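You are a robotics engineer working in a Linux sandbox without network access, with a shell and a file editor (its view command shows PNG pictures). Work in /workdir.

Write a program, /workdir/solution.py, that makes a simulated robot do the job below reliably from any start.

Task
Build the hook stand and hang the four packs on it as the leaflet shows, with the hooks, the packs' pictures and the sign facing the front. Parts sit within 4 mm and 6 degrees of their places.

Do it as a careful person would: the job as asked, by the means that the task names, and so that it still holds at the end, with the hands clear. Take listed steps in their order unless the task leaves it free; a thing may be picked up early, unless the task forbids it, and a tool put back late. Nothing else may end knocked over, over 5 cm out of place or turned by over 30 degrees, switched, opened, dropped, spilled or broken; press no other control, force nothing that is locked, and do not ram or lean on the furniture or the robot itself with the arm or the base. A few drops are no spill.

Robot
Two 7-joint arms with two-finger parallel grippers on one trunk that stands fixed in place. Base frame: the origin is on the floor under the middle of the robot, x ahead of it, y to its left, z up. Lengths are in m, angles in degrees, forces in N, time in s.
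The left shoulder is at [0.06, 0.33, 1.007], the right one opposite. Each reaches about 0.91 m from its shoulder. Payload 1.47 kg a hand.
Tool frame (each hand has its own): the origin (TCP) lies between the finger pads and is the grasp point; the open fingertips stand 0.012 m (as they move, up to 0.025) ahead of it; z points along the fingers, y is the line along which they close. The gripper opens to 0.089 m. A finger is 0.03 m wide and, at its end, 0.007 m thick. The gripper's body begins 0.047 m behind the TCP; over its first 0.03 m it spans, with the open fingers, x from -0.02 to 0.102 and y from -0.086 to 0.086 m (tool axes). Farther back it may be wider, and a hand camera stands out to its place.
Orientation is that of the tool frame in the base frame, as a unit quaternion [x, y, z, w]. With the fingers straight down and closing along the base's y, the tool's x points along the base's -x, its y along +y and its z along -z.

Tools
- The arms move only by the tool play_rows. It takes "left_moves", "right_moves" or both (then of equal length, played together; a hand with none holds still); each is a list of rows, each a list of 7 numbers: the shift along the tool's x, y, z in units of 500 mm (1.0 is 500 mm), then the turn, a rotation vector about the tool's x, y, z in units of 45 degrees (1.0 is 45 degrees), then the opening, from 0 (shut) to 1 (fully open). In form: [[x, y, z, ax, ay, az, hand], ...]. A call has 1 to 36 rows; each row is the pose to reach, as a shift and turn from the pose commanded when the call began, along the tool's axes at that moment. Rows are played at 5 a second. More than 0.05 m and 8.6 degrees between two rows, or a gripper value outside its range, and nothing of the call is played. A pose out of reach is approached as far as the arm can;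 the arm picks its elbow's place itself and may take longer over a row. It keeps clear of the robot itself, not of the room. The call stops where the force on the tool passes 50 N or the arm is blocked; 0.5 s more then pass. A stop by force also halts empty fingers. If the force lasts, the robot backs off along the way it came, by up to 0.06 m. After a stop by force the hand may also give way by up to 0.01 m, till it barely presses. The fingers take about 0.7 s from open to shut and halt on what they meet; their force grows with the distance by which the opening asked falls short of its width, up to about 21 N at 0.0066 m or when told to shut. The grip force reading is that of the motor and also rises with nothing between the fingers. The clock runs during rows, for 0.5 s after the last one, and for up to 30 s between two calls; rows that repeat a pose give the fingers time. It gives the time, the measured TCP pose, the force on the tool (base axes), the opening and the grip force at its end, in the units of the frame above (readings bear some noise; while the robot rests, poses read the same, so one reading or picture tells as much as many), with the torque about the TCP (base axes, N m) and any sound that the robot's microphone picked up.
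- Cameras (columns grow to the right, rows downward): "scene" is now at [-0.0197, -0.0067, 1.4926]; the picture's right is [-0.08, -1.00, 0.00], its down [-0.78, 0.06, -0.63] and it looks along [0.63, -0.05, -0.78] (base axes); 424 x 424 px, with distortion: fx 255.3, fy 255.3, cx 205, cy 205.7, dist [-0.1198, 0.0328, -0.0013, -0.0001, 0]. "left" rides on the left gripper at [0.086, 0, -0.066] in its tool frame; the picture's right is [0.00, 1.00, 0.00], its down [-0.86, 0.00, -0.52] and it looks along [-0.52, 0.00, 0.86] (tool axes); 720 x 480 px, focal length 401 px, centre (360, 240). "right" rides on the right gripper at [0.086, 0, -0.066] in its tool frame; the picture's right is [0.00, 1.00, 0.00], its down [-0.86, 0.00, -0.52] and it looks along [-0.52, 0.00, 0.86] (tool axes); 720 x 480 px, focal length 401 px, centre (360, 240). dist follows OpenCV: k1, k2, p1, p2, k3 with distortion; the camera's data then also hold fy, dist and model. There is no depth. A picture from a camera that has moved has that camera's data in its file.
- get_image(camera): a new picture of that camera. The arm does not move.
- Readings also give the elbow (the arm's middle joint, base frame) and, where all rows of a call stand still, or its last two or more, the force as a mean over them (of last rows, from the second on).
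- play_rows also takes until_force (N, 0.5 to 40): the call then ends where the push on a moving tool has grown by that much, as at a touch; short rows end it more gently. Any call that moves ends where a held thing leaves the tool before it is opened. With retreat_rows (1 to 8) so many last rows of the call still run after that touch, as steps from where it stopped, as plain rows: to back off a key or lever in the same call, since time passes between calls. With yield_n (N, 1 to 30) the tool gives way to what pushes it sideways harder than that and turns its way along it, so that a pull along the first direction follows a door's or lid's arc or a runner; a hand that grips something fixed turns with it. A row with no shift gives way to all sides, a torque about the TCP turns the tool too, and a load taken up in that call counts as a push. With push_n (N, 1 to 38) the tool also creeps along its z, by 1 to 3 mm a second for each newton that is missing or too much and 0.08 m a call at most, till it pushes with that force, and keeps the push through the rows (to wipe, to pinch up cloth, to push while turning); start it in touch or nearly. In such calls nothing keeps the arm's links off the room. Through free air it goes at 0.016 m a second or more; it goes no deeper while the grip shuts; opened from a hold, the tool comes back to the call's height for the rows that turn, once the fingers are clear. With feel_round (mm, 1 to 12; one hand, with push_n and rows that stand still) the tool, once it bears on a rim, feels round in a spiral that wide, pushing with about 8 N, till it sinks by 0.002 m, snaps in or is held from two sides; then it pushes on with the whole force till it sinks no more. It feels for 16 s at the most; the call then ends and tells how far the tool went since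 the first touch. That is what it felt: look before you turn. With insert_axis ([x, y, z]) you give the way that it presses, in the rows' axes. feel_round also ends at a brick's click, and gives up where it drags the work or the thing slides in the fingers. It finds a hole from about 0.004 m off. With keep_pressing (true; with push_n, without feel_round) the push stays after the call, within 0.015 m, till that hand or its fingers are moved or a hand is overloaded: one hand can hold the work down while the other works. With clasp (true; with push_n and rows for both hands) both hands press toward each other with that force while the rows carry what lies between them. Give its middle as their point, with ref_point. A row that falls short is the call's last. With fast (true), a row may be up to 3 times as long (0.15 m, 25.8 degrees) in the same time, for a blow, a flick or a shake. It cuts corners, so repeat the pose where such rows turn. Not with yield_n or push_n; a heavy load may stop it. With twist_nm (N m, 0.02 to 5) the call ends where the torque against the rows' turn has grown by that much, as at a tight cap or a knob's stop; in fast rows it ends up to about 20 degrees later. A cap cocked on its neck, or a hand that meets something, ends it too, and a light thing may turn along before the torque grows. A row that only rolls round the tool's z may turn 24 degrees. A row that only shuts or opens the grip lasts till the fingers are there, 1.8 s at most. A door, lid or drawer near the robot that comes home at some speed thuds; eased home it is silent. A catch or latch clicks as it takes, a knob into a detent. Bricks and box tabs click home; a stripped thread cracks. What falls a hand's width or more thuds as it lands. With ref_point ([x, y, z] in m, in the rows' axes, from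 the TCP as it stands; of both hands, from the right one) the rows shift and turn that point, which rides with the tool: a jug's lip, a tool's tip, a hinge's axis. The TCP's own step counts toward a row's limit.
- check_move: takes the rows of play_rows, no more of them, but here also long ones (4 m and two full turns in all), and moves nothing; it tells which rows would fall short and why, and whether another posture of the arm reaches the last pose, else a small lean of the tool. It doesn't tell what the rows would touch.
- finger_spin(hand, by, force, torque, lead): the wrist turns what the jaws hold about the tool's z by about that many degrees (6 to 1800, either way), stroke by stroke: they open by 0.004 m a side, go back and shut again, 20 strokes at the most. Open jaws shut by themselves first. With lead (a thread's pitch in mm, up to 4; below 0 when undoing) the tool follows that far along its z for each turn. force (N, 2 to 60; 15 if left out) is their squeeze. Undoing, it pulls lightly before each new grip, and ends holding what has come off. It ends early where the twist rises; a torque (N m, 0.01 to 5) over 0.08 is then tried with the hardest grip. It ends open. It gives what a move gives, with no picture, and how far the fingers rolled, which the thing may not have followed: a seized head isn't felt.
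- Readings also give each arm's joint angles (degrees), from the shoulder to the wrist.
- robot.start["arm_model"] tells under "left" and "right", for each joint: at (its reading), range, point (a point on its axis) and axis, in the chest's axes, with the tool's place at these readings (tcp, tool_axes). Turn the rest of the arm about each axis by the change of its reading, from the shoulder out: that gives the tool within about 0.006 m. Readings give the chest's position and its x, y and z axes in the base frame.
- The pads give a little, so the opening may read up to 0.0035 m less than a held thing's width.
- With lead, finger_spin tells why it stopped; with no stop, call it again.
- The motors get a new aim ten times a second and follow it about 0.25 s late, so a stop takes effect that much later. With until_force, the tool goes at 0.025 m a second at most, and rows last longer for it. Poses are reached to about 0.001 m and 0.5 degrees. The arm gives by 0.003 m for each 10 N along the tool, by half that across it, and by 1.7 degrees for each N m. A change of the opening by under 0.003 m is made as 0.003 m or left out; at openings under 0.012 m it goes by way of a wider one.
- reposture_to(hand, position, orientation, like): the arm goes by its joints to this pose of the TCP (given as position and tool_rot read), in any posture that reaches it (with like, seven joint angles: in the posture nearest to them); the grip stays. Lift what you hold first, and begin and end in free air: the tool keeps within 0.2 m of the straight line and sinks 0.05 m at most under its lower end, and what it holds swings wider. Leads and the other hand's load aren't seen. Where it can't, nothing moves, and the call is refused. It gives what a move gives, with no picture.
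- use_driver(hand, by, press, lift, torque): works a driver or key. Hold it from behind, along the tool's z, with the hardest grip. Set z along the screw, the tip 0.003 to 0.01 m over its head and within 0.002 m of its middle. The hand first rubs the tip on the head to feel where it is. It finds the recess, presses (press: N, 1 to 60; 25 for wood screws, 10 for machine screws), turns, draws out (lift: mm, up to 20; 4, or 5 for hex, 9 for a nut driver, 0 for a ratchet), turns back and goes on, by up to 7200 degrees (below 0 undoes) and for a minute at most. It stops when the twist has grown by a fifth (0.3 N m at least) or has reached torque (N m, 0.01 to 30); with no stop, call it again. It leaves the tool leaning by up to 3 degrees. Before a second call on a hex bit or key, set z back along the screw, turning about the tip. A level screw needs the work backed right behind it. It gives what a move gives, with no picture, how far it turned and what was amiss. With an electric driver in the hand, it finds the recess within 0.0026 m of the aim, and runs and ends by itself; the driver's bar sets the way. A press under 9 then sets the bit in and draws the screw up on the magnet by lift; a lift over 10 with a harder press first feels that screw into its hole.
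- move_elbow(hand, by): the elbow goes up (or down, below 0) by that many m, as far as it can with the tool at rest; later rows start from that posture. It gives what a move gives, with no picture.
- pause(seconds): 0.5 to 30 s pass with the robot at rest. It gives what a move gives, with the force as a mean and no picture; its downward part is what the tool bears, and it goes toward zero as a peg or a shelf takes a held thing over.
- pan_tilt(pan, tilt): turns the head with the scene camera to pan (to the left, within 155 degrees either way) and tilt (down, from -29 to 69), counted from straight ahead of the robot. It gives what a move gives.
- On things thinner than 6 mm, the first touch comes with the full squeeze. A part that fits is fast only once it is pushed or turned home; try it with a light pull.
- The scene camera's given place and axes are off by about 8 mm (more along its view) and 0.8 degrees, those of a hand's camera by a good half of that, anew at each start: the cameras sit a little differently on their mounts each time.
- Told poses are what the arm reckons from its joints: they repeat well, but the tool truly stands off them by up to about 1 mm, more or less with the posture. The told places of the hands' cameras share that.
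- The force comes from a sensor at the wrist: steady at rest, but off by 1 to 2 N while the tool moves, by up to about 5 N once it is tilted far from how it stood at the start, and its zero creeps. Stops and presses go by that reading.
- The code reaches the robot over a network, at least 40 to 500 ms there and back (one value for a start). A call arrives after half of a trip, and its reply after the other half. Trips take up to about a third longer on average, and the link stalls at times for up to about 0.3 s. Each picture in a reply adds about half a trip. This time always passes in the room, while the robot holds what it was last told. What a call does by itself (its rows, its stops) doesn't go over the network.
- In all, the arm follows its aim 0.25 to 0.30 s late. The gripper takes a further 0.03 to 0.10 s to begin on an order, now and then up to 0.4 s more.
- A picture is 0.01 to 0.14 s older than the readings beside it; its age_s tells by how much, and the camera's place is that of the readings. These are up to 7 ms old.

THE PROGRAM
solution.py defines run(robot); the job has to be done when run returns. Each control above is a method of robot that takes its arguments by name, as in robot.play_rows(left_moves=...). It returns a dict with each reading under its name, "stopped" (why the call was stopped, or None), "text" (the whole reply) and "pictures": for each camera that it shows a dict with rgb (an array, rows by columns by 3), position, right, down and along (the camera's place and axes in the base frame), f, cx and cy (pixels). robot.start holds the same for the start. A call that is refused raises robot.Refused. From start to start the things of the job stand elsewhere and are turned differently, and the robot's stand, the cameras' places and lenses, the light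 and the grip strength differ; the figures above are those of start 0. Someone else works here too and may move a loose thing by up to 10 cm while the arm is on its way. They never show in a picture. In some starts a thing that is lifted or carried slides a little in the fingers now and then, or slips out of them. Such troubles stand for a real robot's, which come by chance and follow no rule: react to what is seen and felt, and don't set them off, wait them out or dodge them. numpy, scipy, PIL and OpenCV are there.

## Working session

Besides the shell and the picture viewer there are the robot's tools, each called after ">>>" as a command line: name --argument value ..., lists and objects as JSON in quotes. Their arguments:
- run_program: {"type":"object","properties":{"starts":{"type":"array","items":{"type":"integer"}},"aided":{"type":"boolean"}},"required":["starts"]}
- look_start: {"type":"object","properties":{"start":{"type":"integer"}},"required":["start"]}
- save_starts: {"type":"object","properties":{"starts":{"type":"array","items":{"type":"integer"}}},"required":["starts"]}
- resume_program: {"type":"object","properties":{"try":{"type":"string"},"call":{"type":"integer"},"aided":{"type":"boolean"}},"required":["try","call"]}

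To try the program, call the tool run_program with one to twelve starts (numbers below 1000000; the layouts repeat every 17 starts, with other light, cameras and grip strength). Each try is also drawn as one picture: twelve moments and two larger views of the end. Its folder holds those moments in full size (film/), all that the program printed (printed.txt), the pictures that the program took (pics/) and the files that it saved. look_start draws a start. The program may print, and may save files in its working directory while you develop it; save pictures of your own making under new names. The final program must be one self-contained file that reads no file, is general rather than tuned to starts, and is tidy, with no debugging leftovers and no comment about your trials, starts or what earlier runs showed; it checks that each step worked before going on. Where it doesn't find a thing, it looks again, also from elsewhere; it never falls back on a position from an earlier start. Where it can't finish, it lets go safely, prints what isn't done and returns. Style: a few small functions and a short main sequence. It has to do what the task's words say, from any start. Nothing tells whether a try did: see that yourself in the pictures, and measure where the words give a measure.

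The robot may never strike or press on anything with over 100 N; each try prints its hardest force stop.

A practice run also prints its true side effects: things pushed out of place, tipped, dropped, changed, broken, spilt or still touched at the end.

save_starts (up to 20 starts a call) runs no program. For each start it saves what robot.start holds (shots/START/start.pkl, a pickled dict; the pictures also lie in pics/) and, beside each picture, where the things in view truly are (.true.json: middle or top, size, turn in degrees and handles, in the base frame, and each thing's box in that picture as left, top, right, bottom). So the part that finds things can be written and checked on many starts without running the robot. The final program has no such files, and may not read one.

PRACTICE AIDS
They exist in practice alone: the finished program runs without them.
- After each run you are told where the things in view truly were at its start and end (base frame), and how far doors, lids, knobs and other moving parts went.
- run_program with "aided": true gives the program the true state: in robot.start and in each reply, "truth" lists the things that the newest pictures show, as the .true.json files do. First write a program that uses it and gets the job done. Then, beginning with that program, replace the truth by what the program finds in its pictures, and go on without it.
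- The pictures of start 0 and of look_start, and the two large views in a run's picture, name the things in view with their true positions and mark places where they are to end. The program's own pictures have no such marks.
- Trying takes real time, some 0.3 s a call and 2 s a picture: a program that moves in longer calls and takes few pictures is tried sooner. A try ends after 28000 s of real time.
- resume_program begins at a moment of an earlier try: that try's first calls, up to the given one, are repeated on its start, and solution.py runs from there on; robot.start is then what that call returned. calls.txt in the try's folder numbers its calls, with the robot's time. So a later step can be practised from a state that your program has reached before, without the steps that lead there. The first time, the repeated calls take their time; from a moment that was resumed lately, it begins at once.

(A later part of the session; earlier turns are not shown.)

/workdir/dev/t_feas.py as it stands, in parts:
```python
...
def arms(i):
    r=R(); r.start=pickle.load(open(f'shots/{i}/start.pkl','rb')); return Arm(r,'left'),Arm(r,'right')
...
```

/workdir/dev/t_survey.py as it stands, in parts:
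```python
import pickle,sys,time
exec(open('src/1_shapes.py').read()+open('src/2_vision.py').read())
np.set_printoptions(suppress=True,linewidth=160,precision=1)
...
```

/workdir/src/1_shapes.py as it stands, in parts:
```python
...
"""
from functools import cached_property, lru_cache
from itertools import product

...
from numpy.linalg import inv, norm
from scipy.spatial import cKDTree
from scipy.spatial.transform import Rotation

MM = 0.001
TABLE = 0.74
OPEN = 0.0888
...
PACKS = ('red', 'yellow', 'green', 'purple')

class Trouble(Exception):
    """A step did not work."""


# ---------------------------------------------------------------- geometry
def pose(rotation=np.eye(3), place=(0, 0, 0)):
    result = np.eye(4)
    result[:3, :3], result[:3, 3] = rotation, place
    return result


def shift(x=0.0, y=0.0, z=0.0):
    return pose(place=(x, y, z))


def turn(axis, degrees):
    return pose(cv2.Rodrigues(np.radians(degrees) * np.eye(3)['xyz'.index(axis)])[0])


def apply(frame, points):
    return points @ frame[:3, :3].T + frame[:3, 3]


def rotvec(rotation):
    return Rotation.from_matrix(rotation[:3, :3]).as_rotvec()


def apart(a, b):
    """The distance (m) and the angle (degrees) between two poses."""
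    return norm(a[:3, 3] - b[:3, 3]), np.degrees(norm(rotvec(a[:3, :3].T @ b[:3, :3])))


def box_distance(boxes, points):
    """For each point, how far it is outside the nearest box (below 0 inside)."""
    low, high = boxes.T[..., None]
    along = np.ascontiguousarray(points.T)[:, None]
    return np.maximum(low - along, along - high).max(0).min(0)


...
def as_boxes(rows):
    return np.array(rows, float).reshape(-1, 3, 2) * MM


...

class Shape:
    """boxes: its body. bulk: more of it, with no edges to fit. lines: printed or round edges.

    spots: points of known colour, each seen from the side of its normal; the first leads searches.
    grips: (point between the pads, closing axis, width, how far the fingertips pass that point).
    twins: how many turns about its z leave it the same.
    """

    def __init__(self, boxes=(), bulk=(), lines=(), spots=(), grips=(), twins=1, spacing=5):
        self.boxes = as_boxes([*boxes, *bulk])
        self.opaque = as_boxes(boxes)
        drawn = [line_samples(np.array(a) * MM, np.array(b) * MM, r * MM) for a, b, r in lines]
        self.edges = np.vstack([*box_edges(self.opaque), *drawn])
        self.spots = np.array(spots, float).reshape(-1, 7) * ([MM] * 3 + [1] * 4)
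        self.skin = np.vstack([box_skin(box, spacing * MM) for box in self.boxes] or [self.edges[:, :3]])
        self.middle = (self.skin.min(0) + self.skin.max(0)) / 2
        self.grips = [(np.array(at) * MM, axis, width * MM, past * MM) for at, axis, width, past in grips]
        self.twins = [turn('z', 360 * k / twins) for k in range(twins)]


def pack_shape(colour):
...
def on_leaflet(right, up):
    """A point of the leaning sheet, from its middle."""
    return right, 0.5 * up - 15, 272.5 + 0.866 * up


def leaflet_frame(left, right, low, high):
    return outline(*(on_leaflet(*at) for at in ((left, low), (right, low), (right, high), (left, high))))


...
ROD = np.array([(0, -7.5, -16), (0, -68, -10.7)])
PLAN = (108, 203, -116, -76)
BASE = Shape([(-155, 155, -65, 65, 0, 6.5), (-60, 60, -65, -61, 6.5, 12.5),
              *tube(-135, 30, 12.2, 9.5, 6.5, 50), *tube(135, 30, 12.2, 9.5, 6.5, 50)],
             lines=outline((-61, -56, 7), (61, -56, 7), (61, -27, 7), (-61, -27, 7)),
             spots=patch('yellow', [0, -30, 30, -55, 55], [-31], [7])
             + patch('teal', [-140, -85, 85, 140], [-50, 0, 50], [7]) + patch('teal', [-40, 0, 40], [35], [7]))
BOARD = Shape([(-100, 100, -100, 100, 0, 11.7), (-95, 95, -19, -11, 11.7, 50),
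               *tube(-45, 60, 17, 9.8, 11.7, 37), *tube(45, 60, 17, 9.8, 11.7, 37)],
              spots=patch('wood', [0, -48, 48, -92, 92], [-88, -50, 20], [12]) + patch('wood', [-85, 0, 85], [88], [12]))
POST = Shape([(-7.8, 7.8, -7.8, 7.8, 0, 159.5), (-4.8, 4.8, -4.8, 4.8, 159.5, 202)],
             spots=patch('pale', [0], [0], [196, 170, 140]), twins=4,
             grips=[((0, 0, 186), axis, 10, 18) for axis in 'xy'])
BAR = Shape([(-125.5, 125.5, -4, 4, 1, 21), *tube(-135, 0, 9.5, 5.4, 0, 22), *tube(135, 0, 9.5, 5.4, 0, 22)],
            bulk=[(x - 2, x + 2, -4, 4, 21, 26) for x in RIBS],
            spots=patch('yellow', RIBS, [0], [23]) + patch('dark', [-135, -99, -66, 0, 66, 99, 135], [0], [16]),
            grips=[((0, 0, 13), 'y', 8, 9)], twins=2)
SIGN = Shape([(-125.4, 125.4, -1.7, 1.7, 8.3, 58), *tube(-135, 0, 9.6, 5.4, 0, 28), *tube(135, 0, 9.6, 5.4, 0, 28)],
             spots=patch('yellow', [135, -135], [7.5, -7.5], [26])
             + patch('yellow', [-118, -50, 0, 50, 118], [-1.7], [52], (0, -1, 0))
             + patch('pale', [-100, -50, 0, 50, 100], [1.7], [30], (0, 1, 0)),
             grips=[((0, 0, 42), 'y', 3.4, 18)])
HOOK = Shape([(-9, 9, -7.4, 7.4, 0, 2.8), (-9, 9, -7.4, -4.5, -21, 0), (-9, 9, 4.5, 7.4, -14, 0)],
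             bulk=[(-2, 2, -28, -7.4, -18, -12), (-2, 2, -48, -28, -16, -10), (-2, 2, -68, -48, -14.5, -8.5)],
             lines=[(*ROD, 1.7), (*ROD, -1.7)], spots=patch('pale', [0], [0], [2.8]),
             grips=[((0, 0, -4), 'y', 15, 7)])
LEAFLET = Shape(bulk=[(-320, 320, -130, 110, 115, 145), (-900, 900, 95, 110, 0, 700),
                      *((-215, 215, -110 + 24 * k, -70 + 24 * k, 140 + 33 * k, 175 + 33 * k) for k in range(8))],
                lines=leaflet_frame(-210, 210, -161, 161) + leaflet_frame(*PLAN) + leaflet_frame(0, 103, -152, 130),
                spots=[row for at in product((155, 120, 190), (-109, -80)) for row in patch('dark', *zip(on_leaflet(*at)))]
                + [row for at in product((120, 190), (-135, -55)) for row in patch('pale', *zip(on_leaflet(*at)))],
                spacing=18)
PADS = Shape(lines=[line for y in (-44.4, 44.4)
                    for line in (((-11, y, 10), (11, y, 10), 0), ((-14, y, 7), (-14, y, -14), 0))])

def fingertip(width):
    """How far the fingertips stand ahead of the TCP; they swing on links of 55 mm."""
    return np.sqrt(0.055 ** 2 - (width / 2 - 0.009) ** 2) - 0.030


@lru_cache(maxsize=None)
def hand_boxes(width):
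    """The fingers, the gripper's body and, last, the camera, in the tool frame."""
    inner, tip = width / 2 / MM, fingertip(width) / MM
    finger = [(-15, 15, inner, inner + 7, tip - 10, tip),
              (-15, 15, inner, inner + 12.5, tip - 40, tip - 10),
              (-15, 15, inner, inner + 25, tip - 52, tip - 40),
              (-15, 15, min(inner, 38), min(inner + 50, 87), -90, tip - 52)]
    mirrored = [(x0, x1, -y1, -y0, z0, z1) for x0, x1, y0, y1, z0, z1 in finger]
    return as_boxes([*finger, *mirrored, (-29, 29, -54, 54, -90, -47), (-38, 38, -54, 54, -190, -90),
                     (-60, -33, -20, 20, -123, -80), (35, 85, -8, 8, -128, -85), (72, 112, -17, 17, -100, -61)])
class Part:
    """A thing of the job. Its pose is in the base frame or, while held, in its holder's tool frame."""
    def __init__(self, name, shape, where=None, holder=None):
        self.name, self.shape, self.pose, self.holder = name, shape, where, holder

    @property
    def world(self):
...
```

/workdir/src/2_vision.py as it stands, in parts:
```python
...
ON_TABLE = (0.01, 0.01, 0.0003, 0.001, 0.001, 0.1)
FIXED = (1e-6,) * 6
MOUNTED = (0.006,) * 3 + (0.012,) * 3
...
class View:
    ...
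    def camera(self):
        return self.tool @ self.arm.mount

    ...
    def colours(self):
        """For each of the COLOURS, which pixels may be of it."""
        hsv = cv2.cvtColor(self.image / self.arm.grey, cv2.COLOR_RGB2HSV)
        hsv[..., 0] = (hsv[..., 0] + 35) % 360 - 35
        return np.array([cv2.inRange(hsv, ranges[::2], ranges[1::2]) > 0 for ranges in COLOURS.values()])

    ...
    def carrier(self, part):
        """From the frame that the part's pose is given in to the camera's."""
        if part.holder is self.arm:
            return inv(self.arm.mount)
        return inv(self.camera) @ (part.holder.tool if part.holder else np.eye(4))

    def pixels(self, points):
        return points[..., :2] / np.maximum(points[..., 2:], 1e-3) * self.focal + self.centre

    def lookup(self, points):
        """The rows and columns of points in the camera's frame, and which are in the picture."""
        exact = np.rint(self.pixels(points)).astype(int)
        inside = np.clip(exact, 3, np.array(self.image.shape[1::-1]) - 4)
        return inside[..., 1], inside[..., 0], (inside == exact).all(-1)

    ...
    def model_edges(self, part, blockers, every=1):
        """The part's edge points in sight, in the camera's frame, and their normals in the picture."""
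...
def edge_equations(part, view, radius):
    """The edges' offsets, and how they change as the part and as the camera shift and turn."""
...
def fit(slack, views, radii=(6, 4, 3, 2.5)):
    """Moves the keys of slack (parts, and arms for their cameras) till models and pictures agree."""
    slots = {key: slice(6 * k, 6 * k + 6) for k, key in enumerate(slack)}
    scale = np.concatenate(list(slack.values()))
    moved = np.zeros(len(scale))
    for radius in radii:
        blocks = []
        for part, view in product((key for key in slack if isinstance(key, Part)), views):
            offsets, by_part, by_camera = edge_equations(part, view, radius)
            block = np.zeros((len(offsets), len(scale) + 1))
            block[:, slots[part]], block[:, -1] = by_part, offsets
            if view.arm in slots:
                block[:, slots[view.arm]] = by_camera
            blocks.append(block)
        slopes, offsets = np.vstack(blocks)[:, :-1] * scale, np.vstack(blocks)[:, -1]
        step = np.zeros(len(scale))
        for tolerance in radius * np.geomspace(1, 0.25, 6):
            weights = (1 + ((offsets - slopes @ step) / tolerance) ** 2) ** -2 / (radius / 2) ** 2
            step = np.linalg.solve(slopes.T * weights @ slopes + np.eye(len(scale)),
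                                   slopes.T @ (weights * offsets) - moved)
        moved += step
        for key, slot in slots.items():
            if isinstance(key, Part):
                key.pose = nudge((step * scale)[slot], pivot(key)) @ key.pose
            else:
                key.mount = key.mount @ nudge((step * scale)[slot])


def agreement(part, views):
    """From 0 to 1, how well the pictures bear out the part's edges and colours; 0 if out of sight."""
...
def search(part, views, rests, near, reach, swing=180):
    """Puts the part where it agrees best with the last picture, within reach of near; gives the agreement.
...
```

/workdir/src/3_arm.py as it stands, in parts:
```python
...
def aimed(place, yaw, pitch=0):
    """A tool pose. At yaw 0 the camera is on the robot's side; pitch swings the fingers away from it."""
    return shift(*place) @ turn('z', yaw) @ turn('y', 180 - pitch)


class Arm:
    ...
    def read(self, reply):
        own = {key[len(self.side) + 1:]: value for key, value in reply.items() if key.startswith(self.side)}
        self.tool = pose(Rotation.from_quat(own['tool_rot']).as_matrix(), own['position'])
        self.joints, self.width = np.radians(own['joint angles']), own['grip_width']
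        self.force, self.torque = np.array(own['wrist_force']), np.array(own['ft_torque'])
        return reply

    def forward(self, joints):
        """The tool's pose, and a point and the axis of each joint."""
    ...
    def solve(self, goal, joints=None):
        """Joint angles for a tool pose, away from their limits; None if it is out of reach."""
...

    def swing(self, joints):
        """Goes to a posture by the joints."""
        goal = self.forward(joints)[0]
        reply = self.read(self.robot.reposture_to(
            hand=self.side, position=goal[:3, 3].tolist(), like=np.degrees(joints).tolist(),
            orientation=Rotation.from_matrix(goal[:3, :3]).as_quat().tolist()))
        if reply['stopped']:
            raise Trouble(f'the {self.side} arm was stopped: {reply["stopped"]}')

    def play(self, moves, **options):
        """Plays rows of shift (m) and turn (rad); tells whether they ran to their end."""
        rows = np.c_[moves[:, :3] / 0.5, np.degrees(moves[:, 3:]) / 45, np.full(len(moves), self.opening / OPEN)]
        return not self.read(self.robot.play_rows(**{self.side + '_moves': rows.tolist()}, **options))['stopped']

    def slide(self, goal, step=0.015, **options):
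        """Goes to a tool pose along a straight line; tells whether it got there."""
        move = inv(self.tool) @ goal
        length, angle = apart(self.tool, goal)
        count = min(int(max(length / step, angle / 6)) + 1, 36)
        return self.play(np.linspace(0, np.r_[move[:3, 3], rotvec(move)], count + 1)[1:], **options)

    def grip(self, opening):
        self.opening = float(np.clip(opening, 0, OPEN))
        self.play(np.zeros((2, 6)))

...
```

View /workdir/tmp/a.png

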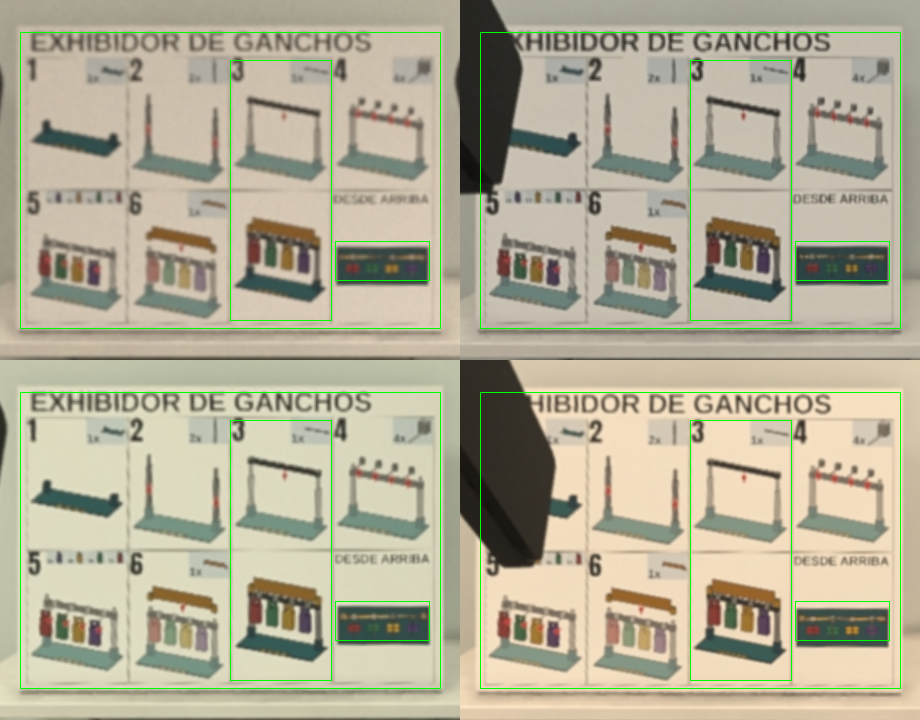

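```bash
cd /workdir && python3 - <<'E'
s=open('src/1_shapes.py').read()
s=s.replace("return right, 0.5 * up - 15, 272.5 + 0.866 * up","return right, 0.47 * up - 20, 274 + 0.883 * up")
s=s.replace("PLAN = (108, 203, -116, -76)\n","SEATS = (-99, -33, 33, 99)\n")
s=s.replace("leaflet_frame(-210, 210, -161, 161) + leaflet_frame(*PLAN) + leaflet_frame(0, 103, -152, 130),","leaflet_frame(-210, 210, -148.5, 148.5) + leaflet_frame(106, 199, -104, -65)\n                + leaflet_frame(0, 102, -141, 119),")
s=s.replace("product((155, 120, 190), (-109, -80))","product((152, 115, 190), (-98, -69))").replace("product((120, 190), (-135, -55))","product((115, 190), (-122, -47))")
s=s.replace("*((-215, 215, -110 + 24 * k, -70 + 24 * k,","*((-215, 215, -105 + 18 * k, -65 + 18 * k,")
s=s.replace("from scipy.spatial import cKDTree\n","")
s=s.replace("""        self.grips = [(np.array(at) * MM, axis, width * MM, past * MM) for at, axis, width, past in grips]
""","""        self.grasps = [grasp for grip in grips for grasp in grasps_round(*grip)]
""")
s=s.replace('''class Shape:
''','''def fingertip(width):
    """How far the fingertips stand ahead of the TCP; they swing on links of 55 mm."""
    return np.sqrt(0.055 ** 2 - (width / 2 - 0.009) ** 2) - 0.030


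def grasps_round(point, axis, width, past, cost=0):
    """Grasps that close along the axis at the point, from all directions."""
    closing = {'x': turn('z', 90), 'y': np.eye(4), 'z': turn('x', 90)}[axis]
    for angle, flip in product(range(0, 360, 10), (0, 180)):
        tool = shift(*np.array(point) * MM) @ closing @ turn('y', angle) @ turn('z', flip)
        yield Grasp(tool @ shift(z=past * MM - fingertip(width * MM)), width * MM, cost)


class Shape:
''')
a=s.rindex('def fingertip'); b=s.index('@lru_cache')
s=s[:a]+s[b:]
s=s.replace("from functools","from collections import namedtuple\nfrom functools").replace("\n\n\nclass Trouble","\n\nGrasp = namedtuple('Grasp', 'tool width cost')\n\n\nclass Trouble")
s=s.replace("""        self.name, self.shape, self.pose, self.holder = name, shape, where, holder
""","""        self.name, self.shape, self.pose, self.holder = name, shape, where, holder
        self.support = None
""")
open('src/1_shapes.py','w').write(s)
E
cat > src/4_bench.py <<'E'


FOREARM = as_boxes([(-60, 360, -95, 95, -60, 60)])
WRIST = as_boxes([(-55, 55, -55, 55, -300, -190)])
SPARE = 0.014
STAND_OFF = 0.055


def gap(boxes, frame, points):
    """How far the boxes, placed at frame, are from the points and the table, up to 5 cm."""
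    local = apply(inv(frame), points)
    for axis in (2, 1, 0):
        local = local[(local[:, axis] > boxes[:, axis].min() - 0.05) & (local[:, axis] < boxes[:, axis].max() + 0.05)]
    lowest = (boxes * frame[2, :3, None]).min(2).sum(1).min() + frame[2, 3]
    return min(lowest - TABLE, box_distance(boxes, local).min(initial=0.05))


class Bench:
    """The arms and the things, and how an arm gets about among them."""

    def __init__(self, robot):
        self.arms = Arm(robot, 'left'), Arm(robot, 'right')
        self.leaflet, self.base, self.board = Part('leaflet', LEAFLET), Part('base', BASE), Part('board', BOARD)
        self.bar, self.sign = Part('cross bar', BAR), Part('sign', SIGN)
        self.posts = [Part(f'post {k + 1}', POST) for k in range(2)]
        self.hooks = [Part(f'hook {k + 1}', HOOK) for k in range(4)]
        self.packs = [Part(f'{colour} pack', pack_shape(colour)) for colour in PACKS]
        self.parts = [self.base, self.board, self.bar, self.sign, *self.packs, *self.posts, *self.hooks, self.leaflet]

    def skins(self, *but):
        """Points on all things that are not in a hand."""
        return np.vstack([np.zeros((1, 3))] + [apply(part.pose, part.shape.skin) for part in self.parts
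                                               if part.pose is not None and not part.holder and part not in but])

    def room(self, arm, joints, points):
        """How far the arm, so posed, and its load are from the points and the table."""
        tool, places, axes = arm.forward(joints)
        along = axes[4] * arm.outward
        solids = [(hand_boxes(arm.width), tool), (WRIST, tool),
                  (FOREARM, pose(np.c_[along, axes[5], np.cross(along, axes[5])], places[4])),
                  *((part.shape.boxes, tool @ part.pose) for part in self.parts if part.holder is arm)]
        return min(gap(boxes, frame, points) for boxes, frame in solids)

    def is_clear(self, arm, start, end, points):
        count = int(abs(end - start).max() / 0.04) + 2
        ends = [self.room(arm, joints, points) - 0.003 for joints in (start, end)]
        return all(self.room(arm, joints, points) > min(0.02, ends[0] + 0.002 * k, ends[1] + 0.002 * (count - k))
                   for k, joints in enumerate(np.linspace(start, end, count + 1)))

    def route(self, arm, joints):
        """Postures that lead to the given one: straight if that is clear, else over the things."""
        points, ends = self.skins(), (arm.tool, arm.forward(joints)[0])
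        if self.is_clear(arm, arm.joints, joints, points):
            return [joints]
        for back, height in product((0, 0.05, 0.12), TABLE + np.arange(0.14, 0.5, 0.04)):
            ways = [arm.points[0, :2] - end[:2, 3] for end in ends]
            over = [arm.solve(shift(*back * way / norm(way), max(height - end[2, 3], 0)) @ end, seed)
                    for way, end, seed in zip(ways, ends, (arm.joints, joints))]
            path = [arm.joints, *over, joints]
            if all(via is not None and self.room(arm, via, points) > 0.008 for via in over) \
                    and all(self.is_clear(arm, a, b, points) for a, b in zip(path, path[1:])):
                return [b for a, b in zip(path, path[1:]) if abs(a - b).max() > 0.01]
        raise Trouble(f'the {arm.side} arm has no clear way')

    def go(self, arm, goal):
        joints = arm.solve(goal)
        if joints is None:
            raise Trouble(f'the {arm.side} arm does not reach')
        for posture in self.route(arm, joints):
            arm.swing(posture)

    def park(self, arm):
        goal = aimed((0.3, 0.55 * arm.outward, 1.1), 180)
        if apart(arm.tool, goal)[0] > 0.03:
            self.go(arm, goal)

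    def travel(self, arm, goal):
        """Takes the arm to a tool pose, after getting the other one out of its way."""
        self.park(self.arms[arm is self.arms[0]])
        self.go(arm, goal)

    def can_work(self, arm, tools, width, points):
        """Whether the arm can come along these tool poses to the last one, and leave it backward."""
        away, joints = tools[-1] @ shift(z=-STAND_OFF), None
        if gap(hand_boxes(width), away, points) < 0.008:
            return False
        for tool in (*tools, tools[-1] @ shift(z=-STAND_OFF / 2), away):
            if gap(hand_boxes(width), tool, points) < 0.0015:
                return False
        for tool in (away, *tools):
            before, joints = joints, arm.solve(tool)
            if joints is None or (before is not None and abs(joints - before).max() > 0.8):
                return False
        return True

    def choose_grasp(self, part, ways):
        """The handiest arm, grasp and index of a way; a way is a list of poses that the part is to pass."""
        options, points = [], self.skins(part)
        for arm, grasp, index in product(self.arms, part.shape.grasps, range(len(ways))):
            ends = [where @ grasp.tool for where in (part.pose, ways[index][-1])]
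            if max(end[2, 2] for end in ends) < 0.1:
                swing = np.arccos(np.clip(ends[0][:3, 0] @ ends[1][:3, 0], -1, 1))
                options.append((grasp.cost + 0.03 * swing + sum(map(arm.strain, ends)), arm, grasp, index))
        for _, arm, grasp, index in sorted(options, key=lambda option: option[0]):
            pick = [where @ grasp.tool for where in (shift(z=0.05) @ part.pose, part.pose)]
            if box_distance(hand_boxes(grasp.width), apply(inv(grasp.tool), part.shape.skin)).min() > -0.0005 \
                    and self.can_work(arm, pick, grasp.width + SPARE, points) \
                    and self.can_work(arm, [where @ grasp.tool for where in ways[index]], grasp.width + 0.01, points):
                return arm, grasp, index
        raise Trouble(f'no grasp takes the {part.name} to its place')

    def inspect(self, arm, point, distance, not_from=()):
        """A picture of the point from nearby, from another side than the given views."""
        points, options = self.skins(), []
        aim = apply(arm.mount, distance * np.array([0, -0.1, 1]))
        for yaw, pitch in product(range(0, 360, 30), (-20, 0, 20, 40)):
            tool = aimed(point, yaw, pitch) @ shift(*-aim)
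            eye = (tool @ arm.mount)[:3, 3]
            if all(norm(eye - view.camera[:3, 3]) > 0.6 * distance for view in not_from):
                options.append((arm.strain(tool) + 0.002 * apart(tool, arm.tool)[1], tool))
        for _, tool in sorted(options, key=lambda option: option[0]):
            joints = arm.solve(tool)
            if joints is not None and self.room(arm, joints, points) > 0.02:
                self.travel(arm, tool)
                return arm.look(self.parts)
        raise Trouble(f'the {arm.side} camera does not get there')
E
python3 - <<'E'
s=open('/workdir/src/3_arm.py').read()
s=s.replace('''    def swing(self''','''    def strain(self, tool):
        """How awkward a tool pose is: leaning, stretched out, or with the wrist rolled near its stop."""
        reach = apply(tool, np.array([0, 0, -0.25])) - self.points[0]
        rolled = -tool[:2, 0] @ reach[:2] / norm(reach[:2])
        return 2 * (1 + tool[2, 2]) + 6 * max(norm(reach) - 0.63, 0) + 2 * max(rolled - 0.8, 0)

    def swing(self''')
open('/workdir/src/3_arm.py','w').write(s)
E
cat > src/5_survey.py <<'E'


# ---------------------------------------------------------------- finding the things

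SURE = 0.6
LOOKOUTS = (((0.40, 0.22, 1.12), 10, 0), ((0.50, 0.04, 1.05), 90, 0),
            ((0.64, 0.12, 1.05), 180, -25), ((0.55, 0.25, 1.05), -90, 0))


def look_round(bench, arm, aside=0.0):
    """Pictures from above all things, on the arm's side of the table."""
    views = []
    for (x, y, z), yaw, pitch in LOOKOUTS:
        bench.travel(arm, aimed((x, (y + aside) * arm.outward, z), yaw * arm.outward, pitch))
        views.append(arm.look(bench.parts))
    return views


def find_upright(part, views, together=True):
    """Searches the pictures for a thing that stands on the table, those with most of its colour first."""
    best = 0, None
    for view in sorted(views, key=lambda view: -view.colours[int(part.shape.spots[0, 6])].sum()):
        others = [other for other in views if together and other is not view]
        score = search(part, [*others, view], [shift(z=TABLE)], np.array([0.62, 0]), (0.35, 0.75))
        best = max(best, (score, part.pose), key=lambda found: found[0])
        if score > SURE:
            break
    part.pose = best[1]
    return best[0] > 0.45


def survey(bench):
    """Finds all things, and how each camera sits on its hand."""
    views, slack = [], {}
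    for arm in bench.arms:
        views += look_round(bench, arm)
        arm.grey = np.median(views[-2].image[:300], axis=(0, 1))
        own = {Part('pads', PADS, np.eye(4), arm): FIXED, arm: MOUNTED}
        fit(own, views[-4:], (35, 25, 12, 6, 3))
        slack.update(own)
    for part in (bench.base, bench.board, bench.sign, bench.bar, *bench.packs):
        if not find_upright(part, views, part is not bench.base):
            views += [view for arm in bench.arms for view in look_round(bench, arm, 0.2)]
            if not find_upright(part, views[-8:], False):
                raise Trouble(f'the {part.name} is not to be seen')
        slack[part] = ON_TABLE
        if part is bench.base:
            fit(slack, views, (16, 10, 6, 4, 3))
    fit(slack, views, (4, 3, 2.5))
    stock = [(x, 60, 12) for x in (45, -45)] + [(x, -15, 50) for x in (72, 24, -24, -72)]
    for part, place in zip(bench.posts + bench.hooks, np.array(stock) * MM):
        part.pose, part.support = bench.board.pose @ shift(*place), bench.board


def find_leaflet(bench, arm):
    for y in (-0.1, 0.1, -0.3):
        bench.travel(arm, aimed((0.52, y, 1.08), 5, 40))
        view = arm.look(bench.parts)
        if search(bench.leaflet, [view], [shift(z=TABLE) @ turn('z', -90)], np.array([0.95, y]), (0.25, 0.4), 12) > 0.5:
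            return view
        bench.leaflet.pose = None
    raise Trouble('the leaflet is not to be seen')


def read_leaflet(bench):
    """The packs from left to right, as the leaflet's view from above shows them."""
    arm, leaflet = bench.arms[1], bench.leaflet
    first = find_leaflet(bench, arm)
    marks = MM * np.array([[on_leaflet(152.5 + 0.3 * seat + right, up) for right in range(-7, 8) for up in range(-92, -81)]
                           for seat in SEATS])
    for distance in (0.3, 0.38):
        bench.travel(arm, aimed(apply(leaflet.pose, marks.mean((0, 1))), 5, 35) @ shift(*-apply(arm.mount, np.array([0, 0, distance]))))
        view = arm.look(bench.parts)
        fit({leaflet: ON_TABLE}, [first, view], (12, 8, 5, 3))
        rows, columns, _ = view.lookup(apply(view.carrier(leaflet) @ leaflet.pose, marks))
        shares = np.array([view.colours[int(pack.shape.spots[0, 6]), rows, columns].mean(1) for pack in bench.packs])
        order = max(permutations(range(4)), key=lambda order: shares[order, range(4)].sum())
        print(shares.round(2))
        if (shares[order, range(4)] > 0.05).sum() >= 3:
            return [bench.packs[k] for k in order]
    raise Trouble('the leaflet cannot be read')
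E
sed -i 's/from itertools import product/from itertools import permutations, product/' src/1_shapes.py
python3 - <<'E'
s=open('/workdir/src/2_vision.py').read()
s=s.replace("""            offsets, by_part, by_camera = edge_equations(part, view, radius)
""","""            if part.shape is PADS and part.holder is not view.arm:
                continue
            offsets, by_part, by_camera = edge_equations(part, view, radius)
""")
open('/workdir/src/2_vision.py','w').write(s)
E
cat > dev/wrap.py <<'E'


# ======== dev logging
import pickle, time, traceback
np.set_printoptions(suppress=True, linewidth=200, precision=1)
TRUTH = []; NCALL = [0]; B = []
_N = dict(base='stand base', board='parts board', cross='cross bar', sign='offer sign', red='hair tie pack', green='dental floss pack', yellow='plaster pack', purple='lip balm pack', leaflet='leaflet', post='stand post', hook='display hook')
def terr(p):
    c = [t for t in TRUTH if t['name'] == _N.get(p.name.split()[0])]
    if not c or p.pose is None: return ''
    t = min(c, key=lambda t: norm(p.middle - t['centre'])); W = p.world; n = 360 / len(p.shape.twins)
    return 'err %s yaw %.1f tilt %.1f/%s' % ((p.middle - t['centre']) * 1000, (np.degrees(np.arctan2(W[1, 0], W[0, 0])) - t['yaw'] + n / 2) % n - n / 2, np.degrees(np.arccos(min(W[2, 2], 1))), t['tilt'])
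def six(T): return '%s%s' % (T[:3, 3] * 1000, np.degrees(rotvec(T)))
def overlay(v, parts, s=2):
    im = cv2.resize(np.uint8(v.image)[..., ::-1], None, fx=s, fy=s, interpolation=cv2.INTER_CUBIC)
    for p in parts:
        if p.pose is None: continue
        for u in v.pixels(v.model_edges(p, v.parts)[0]): cv2.circle(im, tuple(int(round(a)) for a in (u + .5) * s - .5), 1, (0, 255, 0), -1)
    return im[::-1, ::-1]
class Spy:
    def __init__(s, robot): s.r = robot; s.start = robot.start; s.Refused = robot.Refused; s.pending = None
    def flush(s):
        if s.pending:
            v, n = s.pending; s.pending = None
            cv2.imwrite(f'ov{n:03d}.jpg', overlay(v, v.parts))
    def __getattr__(s, name):
        def call(**kw):
            s.flush()
            try: r = getattr(s.r, name)(**kw)
            except s.Refused as e: print('  REFUSED', name, e); raise
            NCALL[0] += 1
            if name == 'get_image': TRUTH[:] = r.get('truth', []); s.picture = r
            if name in ('play_rows', 'reposture_to'):
                side = kw.get('hand') or ('left' if 'left_moves' in kw else 'right')
                opt = {k: v for k, v in kw.items() if k in ('until_force', 'push_n', 'feel_round', 'yield_n')}
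                if r['stopped'] or opt or r.get('sound') or r.get('sounds'):
                    print(f'  #{NCALL[0]} {name} {side} {opt} f', np.array(r[side + '_wrist_force']), 'w %.1f' % (r[side + '_grip_width'] * 1000), r['stopped'] or '', {k: v for k, v in r.items() if k not in s.start and k != 'truth'} or '')
            return r
        return call
_look = Arm.look
def look(self, parts):
    v = _look(self, parts); v.n = NCALL[0]; self.robot.pending = v, v.n
    pickle.dump(dict(side=self.side, picture=self.robot.picture['pictures'][self.side], truth=list(TRUTH), width=self.width, mount=self.mount, told_mount=self.told_mount, grey=getattr(self, 'grey', None),
                     parts=[(p.name, p.pose, p.holder and p.holder.side, p.support and p.support.name) for p in parts]), open(f'v{v.n:03d}.pkl', 'wb'))
    return v
Arm.look = look
_init = Bench.__init__
def init(self, robot): _init(self, robot); B.append(self)
Bench.__init__ = init
_choose = Bench.choose_grasp
def choose(self, part, *a, **k):
    t = time.process_time(); r = _choose(self, part, *a, **k); T = part.pose @ r[1].tool
    print(f'#{NCALL[0]} PLAN', part.name, r[0].side, 'w %.0f' % (r[1].width * 1000), 'at', r[1].tool[:3, 3] * 1000, 'tilt %.0f' % np.degrees(np.arcsin(T[2, 0])), 'cam', r[1].tool[:3, 0], r[2:], '%.1fs' % (time.process_time() - t))
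    return r
Bench.choose_grasp = choose
_run = run
def run(robot):
    spy = Spy(robot); t = time.time()
    try: _run(spy)
    except Exception: print(traceback.format_exc())
    spy.flush()
    print('END calls', NCALL[0], 'real %.0f cpu %.0f' % (time.time() - t, time.process_time())); print(' ' * 3000)
E
cat > dev/exp1.py <<'E'

IN_HAND = (0.002, 0.0002, 0.001, 0.004, 0.03, 0.004)
SEATED = (0.002, 0.002, 0.0005, 0.01, 0.01, 0.05)
def refit(parts, views, slack=None):
    old = [p.world for p in parts]
    fit({p: slack or (IN_HAND if p.holder else SEATED if p.support else ON_TABLE) for p in parts}, views)
    for p, o in zip(parts, old): print(f'  v{views[-1].n} fit', p.name, 'moved', six(inv(o) @ p.world), 'agree %.2f' % agreement(p, views), terr(p))
def take(bench, arm, part, grasp):
    arm.grip(grasp.width + SPARE)
    bench.travel(arm, part.pose @ grasp.tool @ shift(z=-STAND_OFF))
    refit([part], [arm.look(bench.parts)])
    arm.slide(part.pose @ grasp.tool @ shift(z=-0.03))
    arm.slide(part.pose @ grasp.tool, until_force=6)
    arm.grip(0); arm.grip(0)
    v = arm.look(bench.parts)
    off = inv(arm.tool) @ part.pose @ grasp.tool
    print('  width', arm.width, 'off', six(off), 'f', arm.force)
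    part.pose = shift(off[0, 3], 0, off[2, 3]) @ turn('y', np.degrees(rotvec(off)[1])) @ inv(grasp.tool); part.holder = arm
    arm.slide(shift(z=0.05) @ arm.tool, step=0.01)
    refit([part], [arm.look(bench.parts)])
    print('  f', arm.force, arm.width)
def put(bench, arm, part, seat, out, supports):
    at = lambda extra: seat() @ shift(*out * (1 + extra / norm(out))) @ inv(part.pose)
    bench.travel(arm, at(0.025))
    for extra in (0.003, 0.002):
        refit([part, *supports], [arm.look(bench.parts)])
        arm.slide(at(extra), until_force=6)
    print('  mouth', six(inv(seat()) @ part.world))
    ok = arm.slide(at(-norm(out) - 0.001), step=0.003, until_force=5)
    print('  seat', six(inv(seat()) @ part.world))
    if apart(seat(), part.world)[0] > 0.004:
        arm.look(bench.parts)
        arm.play(np.zeros((10, 6)), push_n=8, feel_round=4, insert_axis=(-arm.tool[2, :3]).tolist())
        print('  felt', six(inv(seat()) @ part.world))
    refit([part, *supports], [arm.look(bench.parts)])
    part.pose, part.holder, part.support = part.world, None, supports[0]
    arm.grip(arm.width + 0.012)
    arm.slide(arm.tool @ shift(z=-STAND_OFF))
    refit([part], [arm.look(bench.parts)])
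    print('  end', six(inv(seat()) @ part.world))
def install(bench, part, seat, out, supports):
    out = np.array(out) * MM
    ways = [[seat() @ t @ shift(*out * (1 + 0.025 / norm(out))), seat() @ t] for t in part.shape.twins]
    arm, grasp, k = bench.choose_grasp(part, ways)
    if part in (bench.bar, bench.sign):
        arm.grip(OPEN); views = []
        for p in supports:
            a = bench.inspect(arm, apply(p.pose, np.array([0, 0, .19])), .17); refit([p], [a], (.0005,.0005,.0003,.01,.01,.05))
            b = bench.inspect(arm, apply(p.pose, np.array([0, 0, .19])), .17, [a]); refit([p], [a, b], (.0005,.0005,.0003,.01,.01,.05))
    take(bench, arm, part, grasp)
    if part is bench.bar:
        bench.travel(arm, shift(.45, 0, 1.1) @ turn('z', 0) @ turn('x', -60 * arm.outward) @ aimed((0, 0, 0), 180))
        other = bench.arms[arm is bench.arms[0]]
        p = min(apply(part.world, np.array([[.135, 0, 0], [-.135, 0, 0]])), key=lambda p: -p[0])
        try:
            bench.go(other, aimed(p, 90 * arm.outward, 75) @ shift(*-apply(other.mount, np.array([0, 0, .19])))); other.look(bench.parts)
        except Exception as e: print(e)
    put(bench, arm, part, lambda: seat() @ part.shape.twins[k], out, supports)
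def on_pins(bench, up):
    a, b = sorted((apply(p.pose, np.array([0, 0, 0.2])) for p in bench.posts), key=lambda p: p @ bench.base.pose[:3, 0])
    return shift(*(a + b)[:2] / 2, TABLE + up) @ turn('z', np.degrees(np.arctan2(*(b - a)[1::-1])))
def run(robot):
    bench = Bench(robot)
    survey(bench)
    packs = read_leaflet(bench); print([p.name for p in packs], terr(bench.leaflet))
    for post, x in zip(bench.posts, (0.135, -0.135)):
        install(bench, post, lambda: bench.base.pose @ shift(x, 0.03, 0.0065), (0, 0, 43.5), [bench.base])
    install(bench, bench.bar, lambda: on_pins(bench, 0.166), (0, 0, 42.5), bench.posts)
    for hook, x in zip(bench.hooks, SEATS):
        def seat():
            T = max((bench.bar.pose @ t for t in BAR.twins), key=lambda T: T[:3, 0] @ bench.base.pose[:3, 0])
            return T @ shift(x * MM, 0, 0.021)
        install(bench, hook, seat, (0, 0, 21), [bench.bar])
    for pack, hook in zip(packs, bench.hooks):
        def seat():
            p = apply(hook.pose, ROD.mean(0) * MM)
            return shift(*p) @ turn('z', np.degrees(np.arctan2(hook.pose[1, 0], hook.pose[0, 0]))) @ shift(z=-0.085)
        install(bench, pack, seat, (0, -32, 2), [hook])
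    install(bench, bench.sign, lambda: on_pins(bench, 0.188), (0, 0, 20.5), bench.posts)
    for arm in bench.arms: bench.park(arm)
E
cat src/[1-5]*.py dev/exp1.py dev/wrap.py > solution.py && python3 -c "import solution"
```

```text
(no output)
```

>>> run_program --starts '[9]' --aided true

```text
start 9: the program ran to its end; ended at 176 s after 89 calls; force stops 0; side effects: none; picture: runs/008_start9/film.png
truly, at the start (base frame, m): stand base middle [0.533, -0.011, 0.765], turned 89.0 degrees; stand post middle [0.562, 0.37, 0.853], turned -109.0 degrees; stand post middle [0.533, 0.284, 0.853], turned -109.0 degrees; cross bar middle [0.774, 0.11, 0.753], turned -66.0 degrees; display hook middle [0.47, 0.429, 0.78], turned -109.0 degrees; display hook middle [0.455, 0.384, 0.78], turned -109.0 degrees; display hook middle [0.44, 0.338, 0.78], turned -109.0 degrees; display hook middle [0.424, 0.293, 0.78], turned -109.0 degrees; hair tie pack middle [0.589, -0.242, 0.788], turned 57.0 degrees; dental floss pack middle [0.674, -0.252, 0.788], turned -48.0 degrees; plaster pack middle [0.42, -0.134, 0.788], turned -21.0 degrees; lip balm pack middle [0.684, -0.191, 0.788], turned -99.0 degrees; offer sign middle [0.366, 0.058, 0.769], turned -88.0 degrees; parts board middle [0.49, 0.346, 0.765], turned -109.0 degrees
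truly, at the end (base frame, m): stand base middle [0.533, -0.011, 0.765], turned 89.0 degrees; stand post middle [0.5, -0.146, 0.849], turned -91.0 degrees; stand post middle [0.505, 0.124, 0.849], turned -91.0 degrees; cross bar middle [0.774, 0.11, 0.753], turned -66.0 degrees; display hook middle [0.455, 0.384, 0.78], turned -109.0 degrees; display hook middle [0.44, 0.338, 0.78], turned -109.0 degrees; display hook middle [0.424, 0.293, 0.78], turned -109.0 degrees; hair tie pack middle [0.589, -0.242, 0.788], turned 57.0 degrees; dental floss pack middle [0.674, -0.252, 0.788], turned -48.0 degrees; plaster pack middle [0.42, -0.134, 0.788], turned -21.0 degrees; lip balm pack middle [0.684, -0.191, 0.788], turned -99.0 degrees; offer sign middle [0.366, 0.058, 0.769], turned -88.0 degrees
```

```bash
cd /workdir && grep -v '^ *$' runs/008_start9/printed.txt | cut -c1-220
```

```text
[[0.5 0.  0.  0. ]
 [0.  0.  0.6 0. ]
 [0.  0.6 0.  0. ]
 [0.  0.  0.  0.4]]
['red pack', 'green pack', 'yellow pack', 'purple pack'] err [-12.8   0.2  77.4] yaw -0.1 tilt 0.0/0
#32 PLAN post 1 left w 10 at [ -0.   -0.  192.9] tilt 0 cam [-0.  1.  0.] (2,) 0.1s
  v37 fit post 1 moved [0.4 0.4 0.1][ 0.1  0.  -1.3] agree 0.95 err [0.1 0.8 0.3] yaw -0.9 tilt 0.2/0
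  #39 play_rows left {'until_force': 6} f [-0.1 -0.4  0.1] w 24.1  {"left joints allow a turn about the tool's z of": [160.0, -190.0]}
  width 0.01 off [-0.5 -0.9 -0.7][ 0.1 -0.2 -0.2] f [-0.1 -0.3  0. ]
  v46 fit post 1 moved [0.1 0.1 0.4][ 0.3 -0.  -0. ] agree 0.83 err [ 0.5 -0.   0.2] yaw -0.1 tilt 0.5/0
  f [ 0.3 -0.2 -0.5] 0.01
  v49 fit post 1 moved [ 0.2 -0.1  0.1][-0.1 -0.1  0. ] agree 0.59 err [0.4 0.  1. ] yaw 0.6 tilt 0.4/0
  v49 fit base moved [-0.2 -0.5  0.1][ 0. -0. -0.] agree 0.78 err [ 0.6 -0.1  0.8] yaw -0.1 tilt 0.1/0
  #50 play_rows left {'until_force': 6} f [-0.1 -0.6 -0.4] w 10.0  {"left joints allow a turn about the tool's z of": [200.0, -150.0]}
  v52 fit post 1 moved [-0.   0.2  0.2][-0.  0. -0.] agree 0.80 err [0.2 0.1 0.4] yaw 0.1 tilt 0.3/0
  v52 fit base moved [-0.1  0.2  0.1][0. 0. 0.] agree 0.67 err [ 0.4 -0.2  0.9] yaw -0.1 tilt 0.1/0
  #53 play_rows left {'until_force': 6} f [ 0.  -0.3 -0.7] w 10.0  {"left joints allow a turn about the tool's z of": [200.0, -150.0]}
  mouth [ 0.2  1.7 45.1][0.2 0.2 0.2]
  #54 play_rows left {'until_force': 5} f [-0.4 -0.1  3.5] w 10.0  {"left joints allow a turn about the tool's z of": [200.0, -150.0]}
  seat [ 0.4 -0.9  1.9][-0.3 -0.1 -0.2]
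  v56 fit post 1 moved [-0.1  1.   0. ][0.3 0.  0. ] agree 0.59 err [1.2 0.2 1.1] yaw -0.4 tilt 0.2/0
  v56 fit base moved [-0.  -0.2 -0.1][ 0.  -0.   0.1] agree 0.54 err [ 0.6 -0.2  0.8] yaw -0.1 tilt 0.1/0
  v60 fit post 1 moved [-0.5 -0.8 -0.1][-0.4  0.  -1.9] agree 0.90 err [1.1 0.6 0.9] yaw -2.3 tilt 0.2/0
  end [-0.4 -0.4  1.5][-0.2  0.  -2.2]
#60 PLAN post 2 left w 10 at [ -1.2   0.  192.8] tilt -10 cam [-1.   0.  -0.2] (2,) 0.1s
  v66 fit post 2 moved [0.1 0.  0.1][0.1 0.  0.6] agree 0.91 err [-0.2  0.5  0.2] yaw 0.9 tilt 0.1/0
  #68 play_rows left {'until_force': 6} f [-0.2 -0.6  0.6] w 25.2  {"left joints allow a turn about the tool's z of": [240.0, -120.0]}
  width 0.01 off [0.2 0.3 0.5][ 0.1  0.  -0.1] f [-0.1 -0.6  0.7]
  v75 fit post 2 moved [-0.1 -0.   0.8][-0.   0.2 -0. ] agree 0.85 err [-0.1  0.2  0.3] yaw 0.9 tilt 0.3/0
  f [-0.3 -0.9 -0.4] 0.01
  v78 fit post 2 moved [ 0.2  0.2 -0.2][ 0.1  0.  -0. ] agree 0.85 err [0.4 0.5 0.7] yaw -0.1 tilt 0.4/0
  v78 fit base moved [ 0.7  0.7 -0. ][ 0.  0. -0.] agree 0.45 err [-0.1  0.5  0.8] yaw -0.1 tilt 0.1/0
  #79 play_rows left {'until_force': 6} f [ 0.  -0.9 -0.4] w 10.0  {"left joints allow a turn about the tool's z of": [330.0, -50.0]}
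  v81 fit post 2 moved [ 0.   0.  -0.1][-0.   0.1 -0. ] agree 0.65 err [0.7 0.2 0.2] yaw -0.1 tilt 0.1/0
  v81 fit base moved [-0.3 -0.4 -0. ][-0.   0.  -0.1] agree 0.53 err [0.3 0.2 0.8] yaw -0.2 tilt 0.0/0
  #82 play_rows left {'until_force': 6} f [ 0.  -0.7 -0.1] w 10.0  {"left joints allow a turn about the tool's z of": [330.0, -50.0]}
  mouth [ 0.7 -0.1 46.1][-0.  -0.2  0. ]
  #83 play_rows left {'until_force': 5} f [-0.9 -0.8  3.4] w 10.0  {"left joints allow a turn about the tool's z of": [330.0, -50.0]}
  seat [ 0.6 -0.1  1.4][-0.  -0.2  0. ]
  v85 fit post 2 moved [-0.7 -0.2 -0. ][-0.   0.3  0. ] agree 0.48 err [0.6 0.4 0.5] yaw -0.1 tilt 0.2/0
  v85 fit base moved [-0.1 -0.2  0. ][ 0.   0.  -0.2] agree 0.52 err [0.5 0.  0.8] yaw -0.3 tilt 0.0/0
  v89 fit post 2 moved [-0.5 -0.3  0.1][ 0.  -0.  -0.8] agree 0.69 err [0.3 1.  0.6] yaw -0.9 tilt 0.2/0
  end [-0.5  0.   1.4][ 0.   0.1 -0.6]
Traceback (most recent call last):
  File "solution.py", line 905, in run
    try: _run(spy)
         ~~~~^^^^^
  File "solution.py", line 834, in run
    install(bench, bench.bar, lambda: on_pins(bench, 0.166), (0, 0, 42.5), bench.posts)
    ~~~~~~~^^^^^^^^^^^^^^^^^^^^^^^^^^^^^^^^^^^^^^^^^^^^^^^^^^^^^^^^^^^^^^^^^^^^^^^^^^^^
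  File "solution.py", line 810, in install
    arm, grasp, k = bench.choose_grasp(part, ways)
                    ~~~~~~~~~~~~~~~~~~^^^^^^^^^^^^
  File "solution.py", line 898, in choose
    t = time.process_time(); r = _choose(self, part, *a, **k); T = part.pose @ r[1].tool
                                 ~~~~~~~^^^^^^^^^^^^^^^^^^^^^
  File "solution.py", line 669, in choose_grasp
    raise Trouble(f'no grasp takes the {part.name} to its place')
<run_path>.Trouble: no grasp takes the cross bar to its place
END calls 89 real 152 cpu 28
```

```bash
cd /workdir && sed -i "s/if k not in s.start and k != 'truth'/if k not in s.start and k != 'truth' and 'allow' not in k/" dev/wrap.py && cat > dev/exp2.py <<'E'

def run(robot):
    bench = Bench(robot); arm = bench.arms[0]
    for goal in (aimed((0.6, 0.0, 1.05), 90, 0), aimed((0.5, 0.1, 1.05), 200, -10)):
        bench.travel(arm, goal); cmd = arm.forward(arm.solve(goal))[0]
        print('swing', six(arm.tool @ inv(shift(*arm.tool[:3,3])@inv(shift(*arm.tool[:3,3]))) @ np.eye(4))[:0], six(inv(cmd) @ arm.tool))
        arm.read(robot.pause(seconds=0.5)); print('pause', six(inv(cmd) @ arm.tool))
        arm.read(robot.pause(seconds=2)); print('pause', six(inv(cmd) @ arm.tool))
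        for m, n, opt in [((0,0,0),1,{}), ((.5,0,0),1,{}), ((.5,0,0),1,{}), ((.5,0,0),1,{}), ((-.5,0,0),1,{}), ((-.5,0,0),1,{}), ((-.5,0,0),1,{}), ((0,.5,0),1,{}), ((0,.5,0),1,{}), ((0,.5,0),1,{}), ((0,-.5,0),1,{}), ((0,-.5,0),1,{}),
                          ((0,0,1),1,{}), ((0,0,1),1,{}), ((0,0,3),1,{}), ((0,0,20),2,{}), ((0,0,0),5,{}), ((0,0,-25),2,{}), ((0,0,20),2,dict(until_force=5)), ((0,0,1),1,dict(until_force=5)), ((.5,0,0),1,dict(until_force=5)), ((0,0,5),3,dict(until_force=5)), ((0,0,5),3,dict(until_force=5)), ((0,0,5),3,{})]:
            arm.play(np.linspace(0, np.r_[np.array(m) * MM, 0, 0, 0], n + 1)[1:], **opt); cmd = cmd @ shift(*np.array(m) * MM)
            print(m, bool(opt), six(inv(cmd) @ arm.tool), np.degrees(arm.joints))
E
cat src/[1-5]*.py dev/exp2.py dev/wrap.py > solution.py && python3 -c "import solution"
```

```text
(no output)
```

>>> run_program --starts '[9]' --aided true

```text
start 9: the program ran to its end; ended at 82 s after 55 calls; force stops 0; side effects: none; picture: runs/009_start9/film.png
truly, at the start (base frame, m): stand base middle [0.533, -0.011, 0.765], turned 89.0 degrees; stand post middle [0.562, 0.37, 0.853], turned -109.0 degrees; stand post middle [0.533, 0.284, 0.853], turned -109.0 degrees; cross bar middle [0.774, 0.11, 0.753], turned -66.0 degrees; display hook middle [0.47, 0.429, 0.78], turned -109.0 degrees; display hook middle [0.455, 0.384, 0.78], turned -109.0 degrees; display hook middle [0.44, 0.338, 0.78], turned -109.0 degrees; display hook middle [0.424, 0.293, 0.78], turned -109.0 degrees; hair tie pack middle [0.589, -0.242, 0.788], turned 57.0 degrees; dental floss pack middle [0.674, -0.252, 0.788], turned -48.0 degrees; plaster pack middle [0.42, -0.134, 0.788], turned -21.0 degrees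; lip balm pack middle [0.684, -0.191, 0.788], turned -99.0 degrees; offer sign middle [0.366, 0.058, 0.769], turned -88.0 degrees; parts board middle [0.49, 0.346, 0.765], turned -109.0 degrees
truly, at the end (base frame, m): stand base middle [0.533, -0.011, 0.765], turned 89.0 degrees; stand post middle [0.562, 0.37, 0.853], turned -109.0 degrees; stand post middle [0.533, 0.284, 0.853], turned -109.0 degrees; cross bar middle [0.774, 0.11, 0.753], turned -66.0 degrees; display hook middle [0.47, 0.429, 0.78], turned -109.0 degrees; display hook middle [0.455, 0.384, 0.78], turned -109.0 degrees; display hook middle [0.44, 0.338, 0.78], turned -109.0 degrees; display hook middle [0.424, 0.293, 0.78], turned -109.0 degrees; hair tie pack middle [0.589, -0.242, 0.788], turned 57.0 degrees; dental floss pack middle [0.674, -0.252, 0.788], turned -48.0 degrees; plaster pack middle [0.42, -0.134, 0.788], turned -21.0 degrees; lip balm pack middle [0.684, -0.191, 0.788], turned -99.0 degrees; offer sign middle [0.366, 0.058, 0.769], turned -88.0 degrees; parts board middle [0.49, 0.346, 0.765], turned -109.0 degrees; leaflet middle [0.933, 0.068, 1.013], turned -89.0 degrees
```

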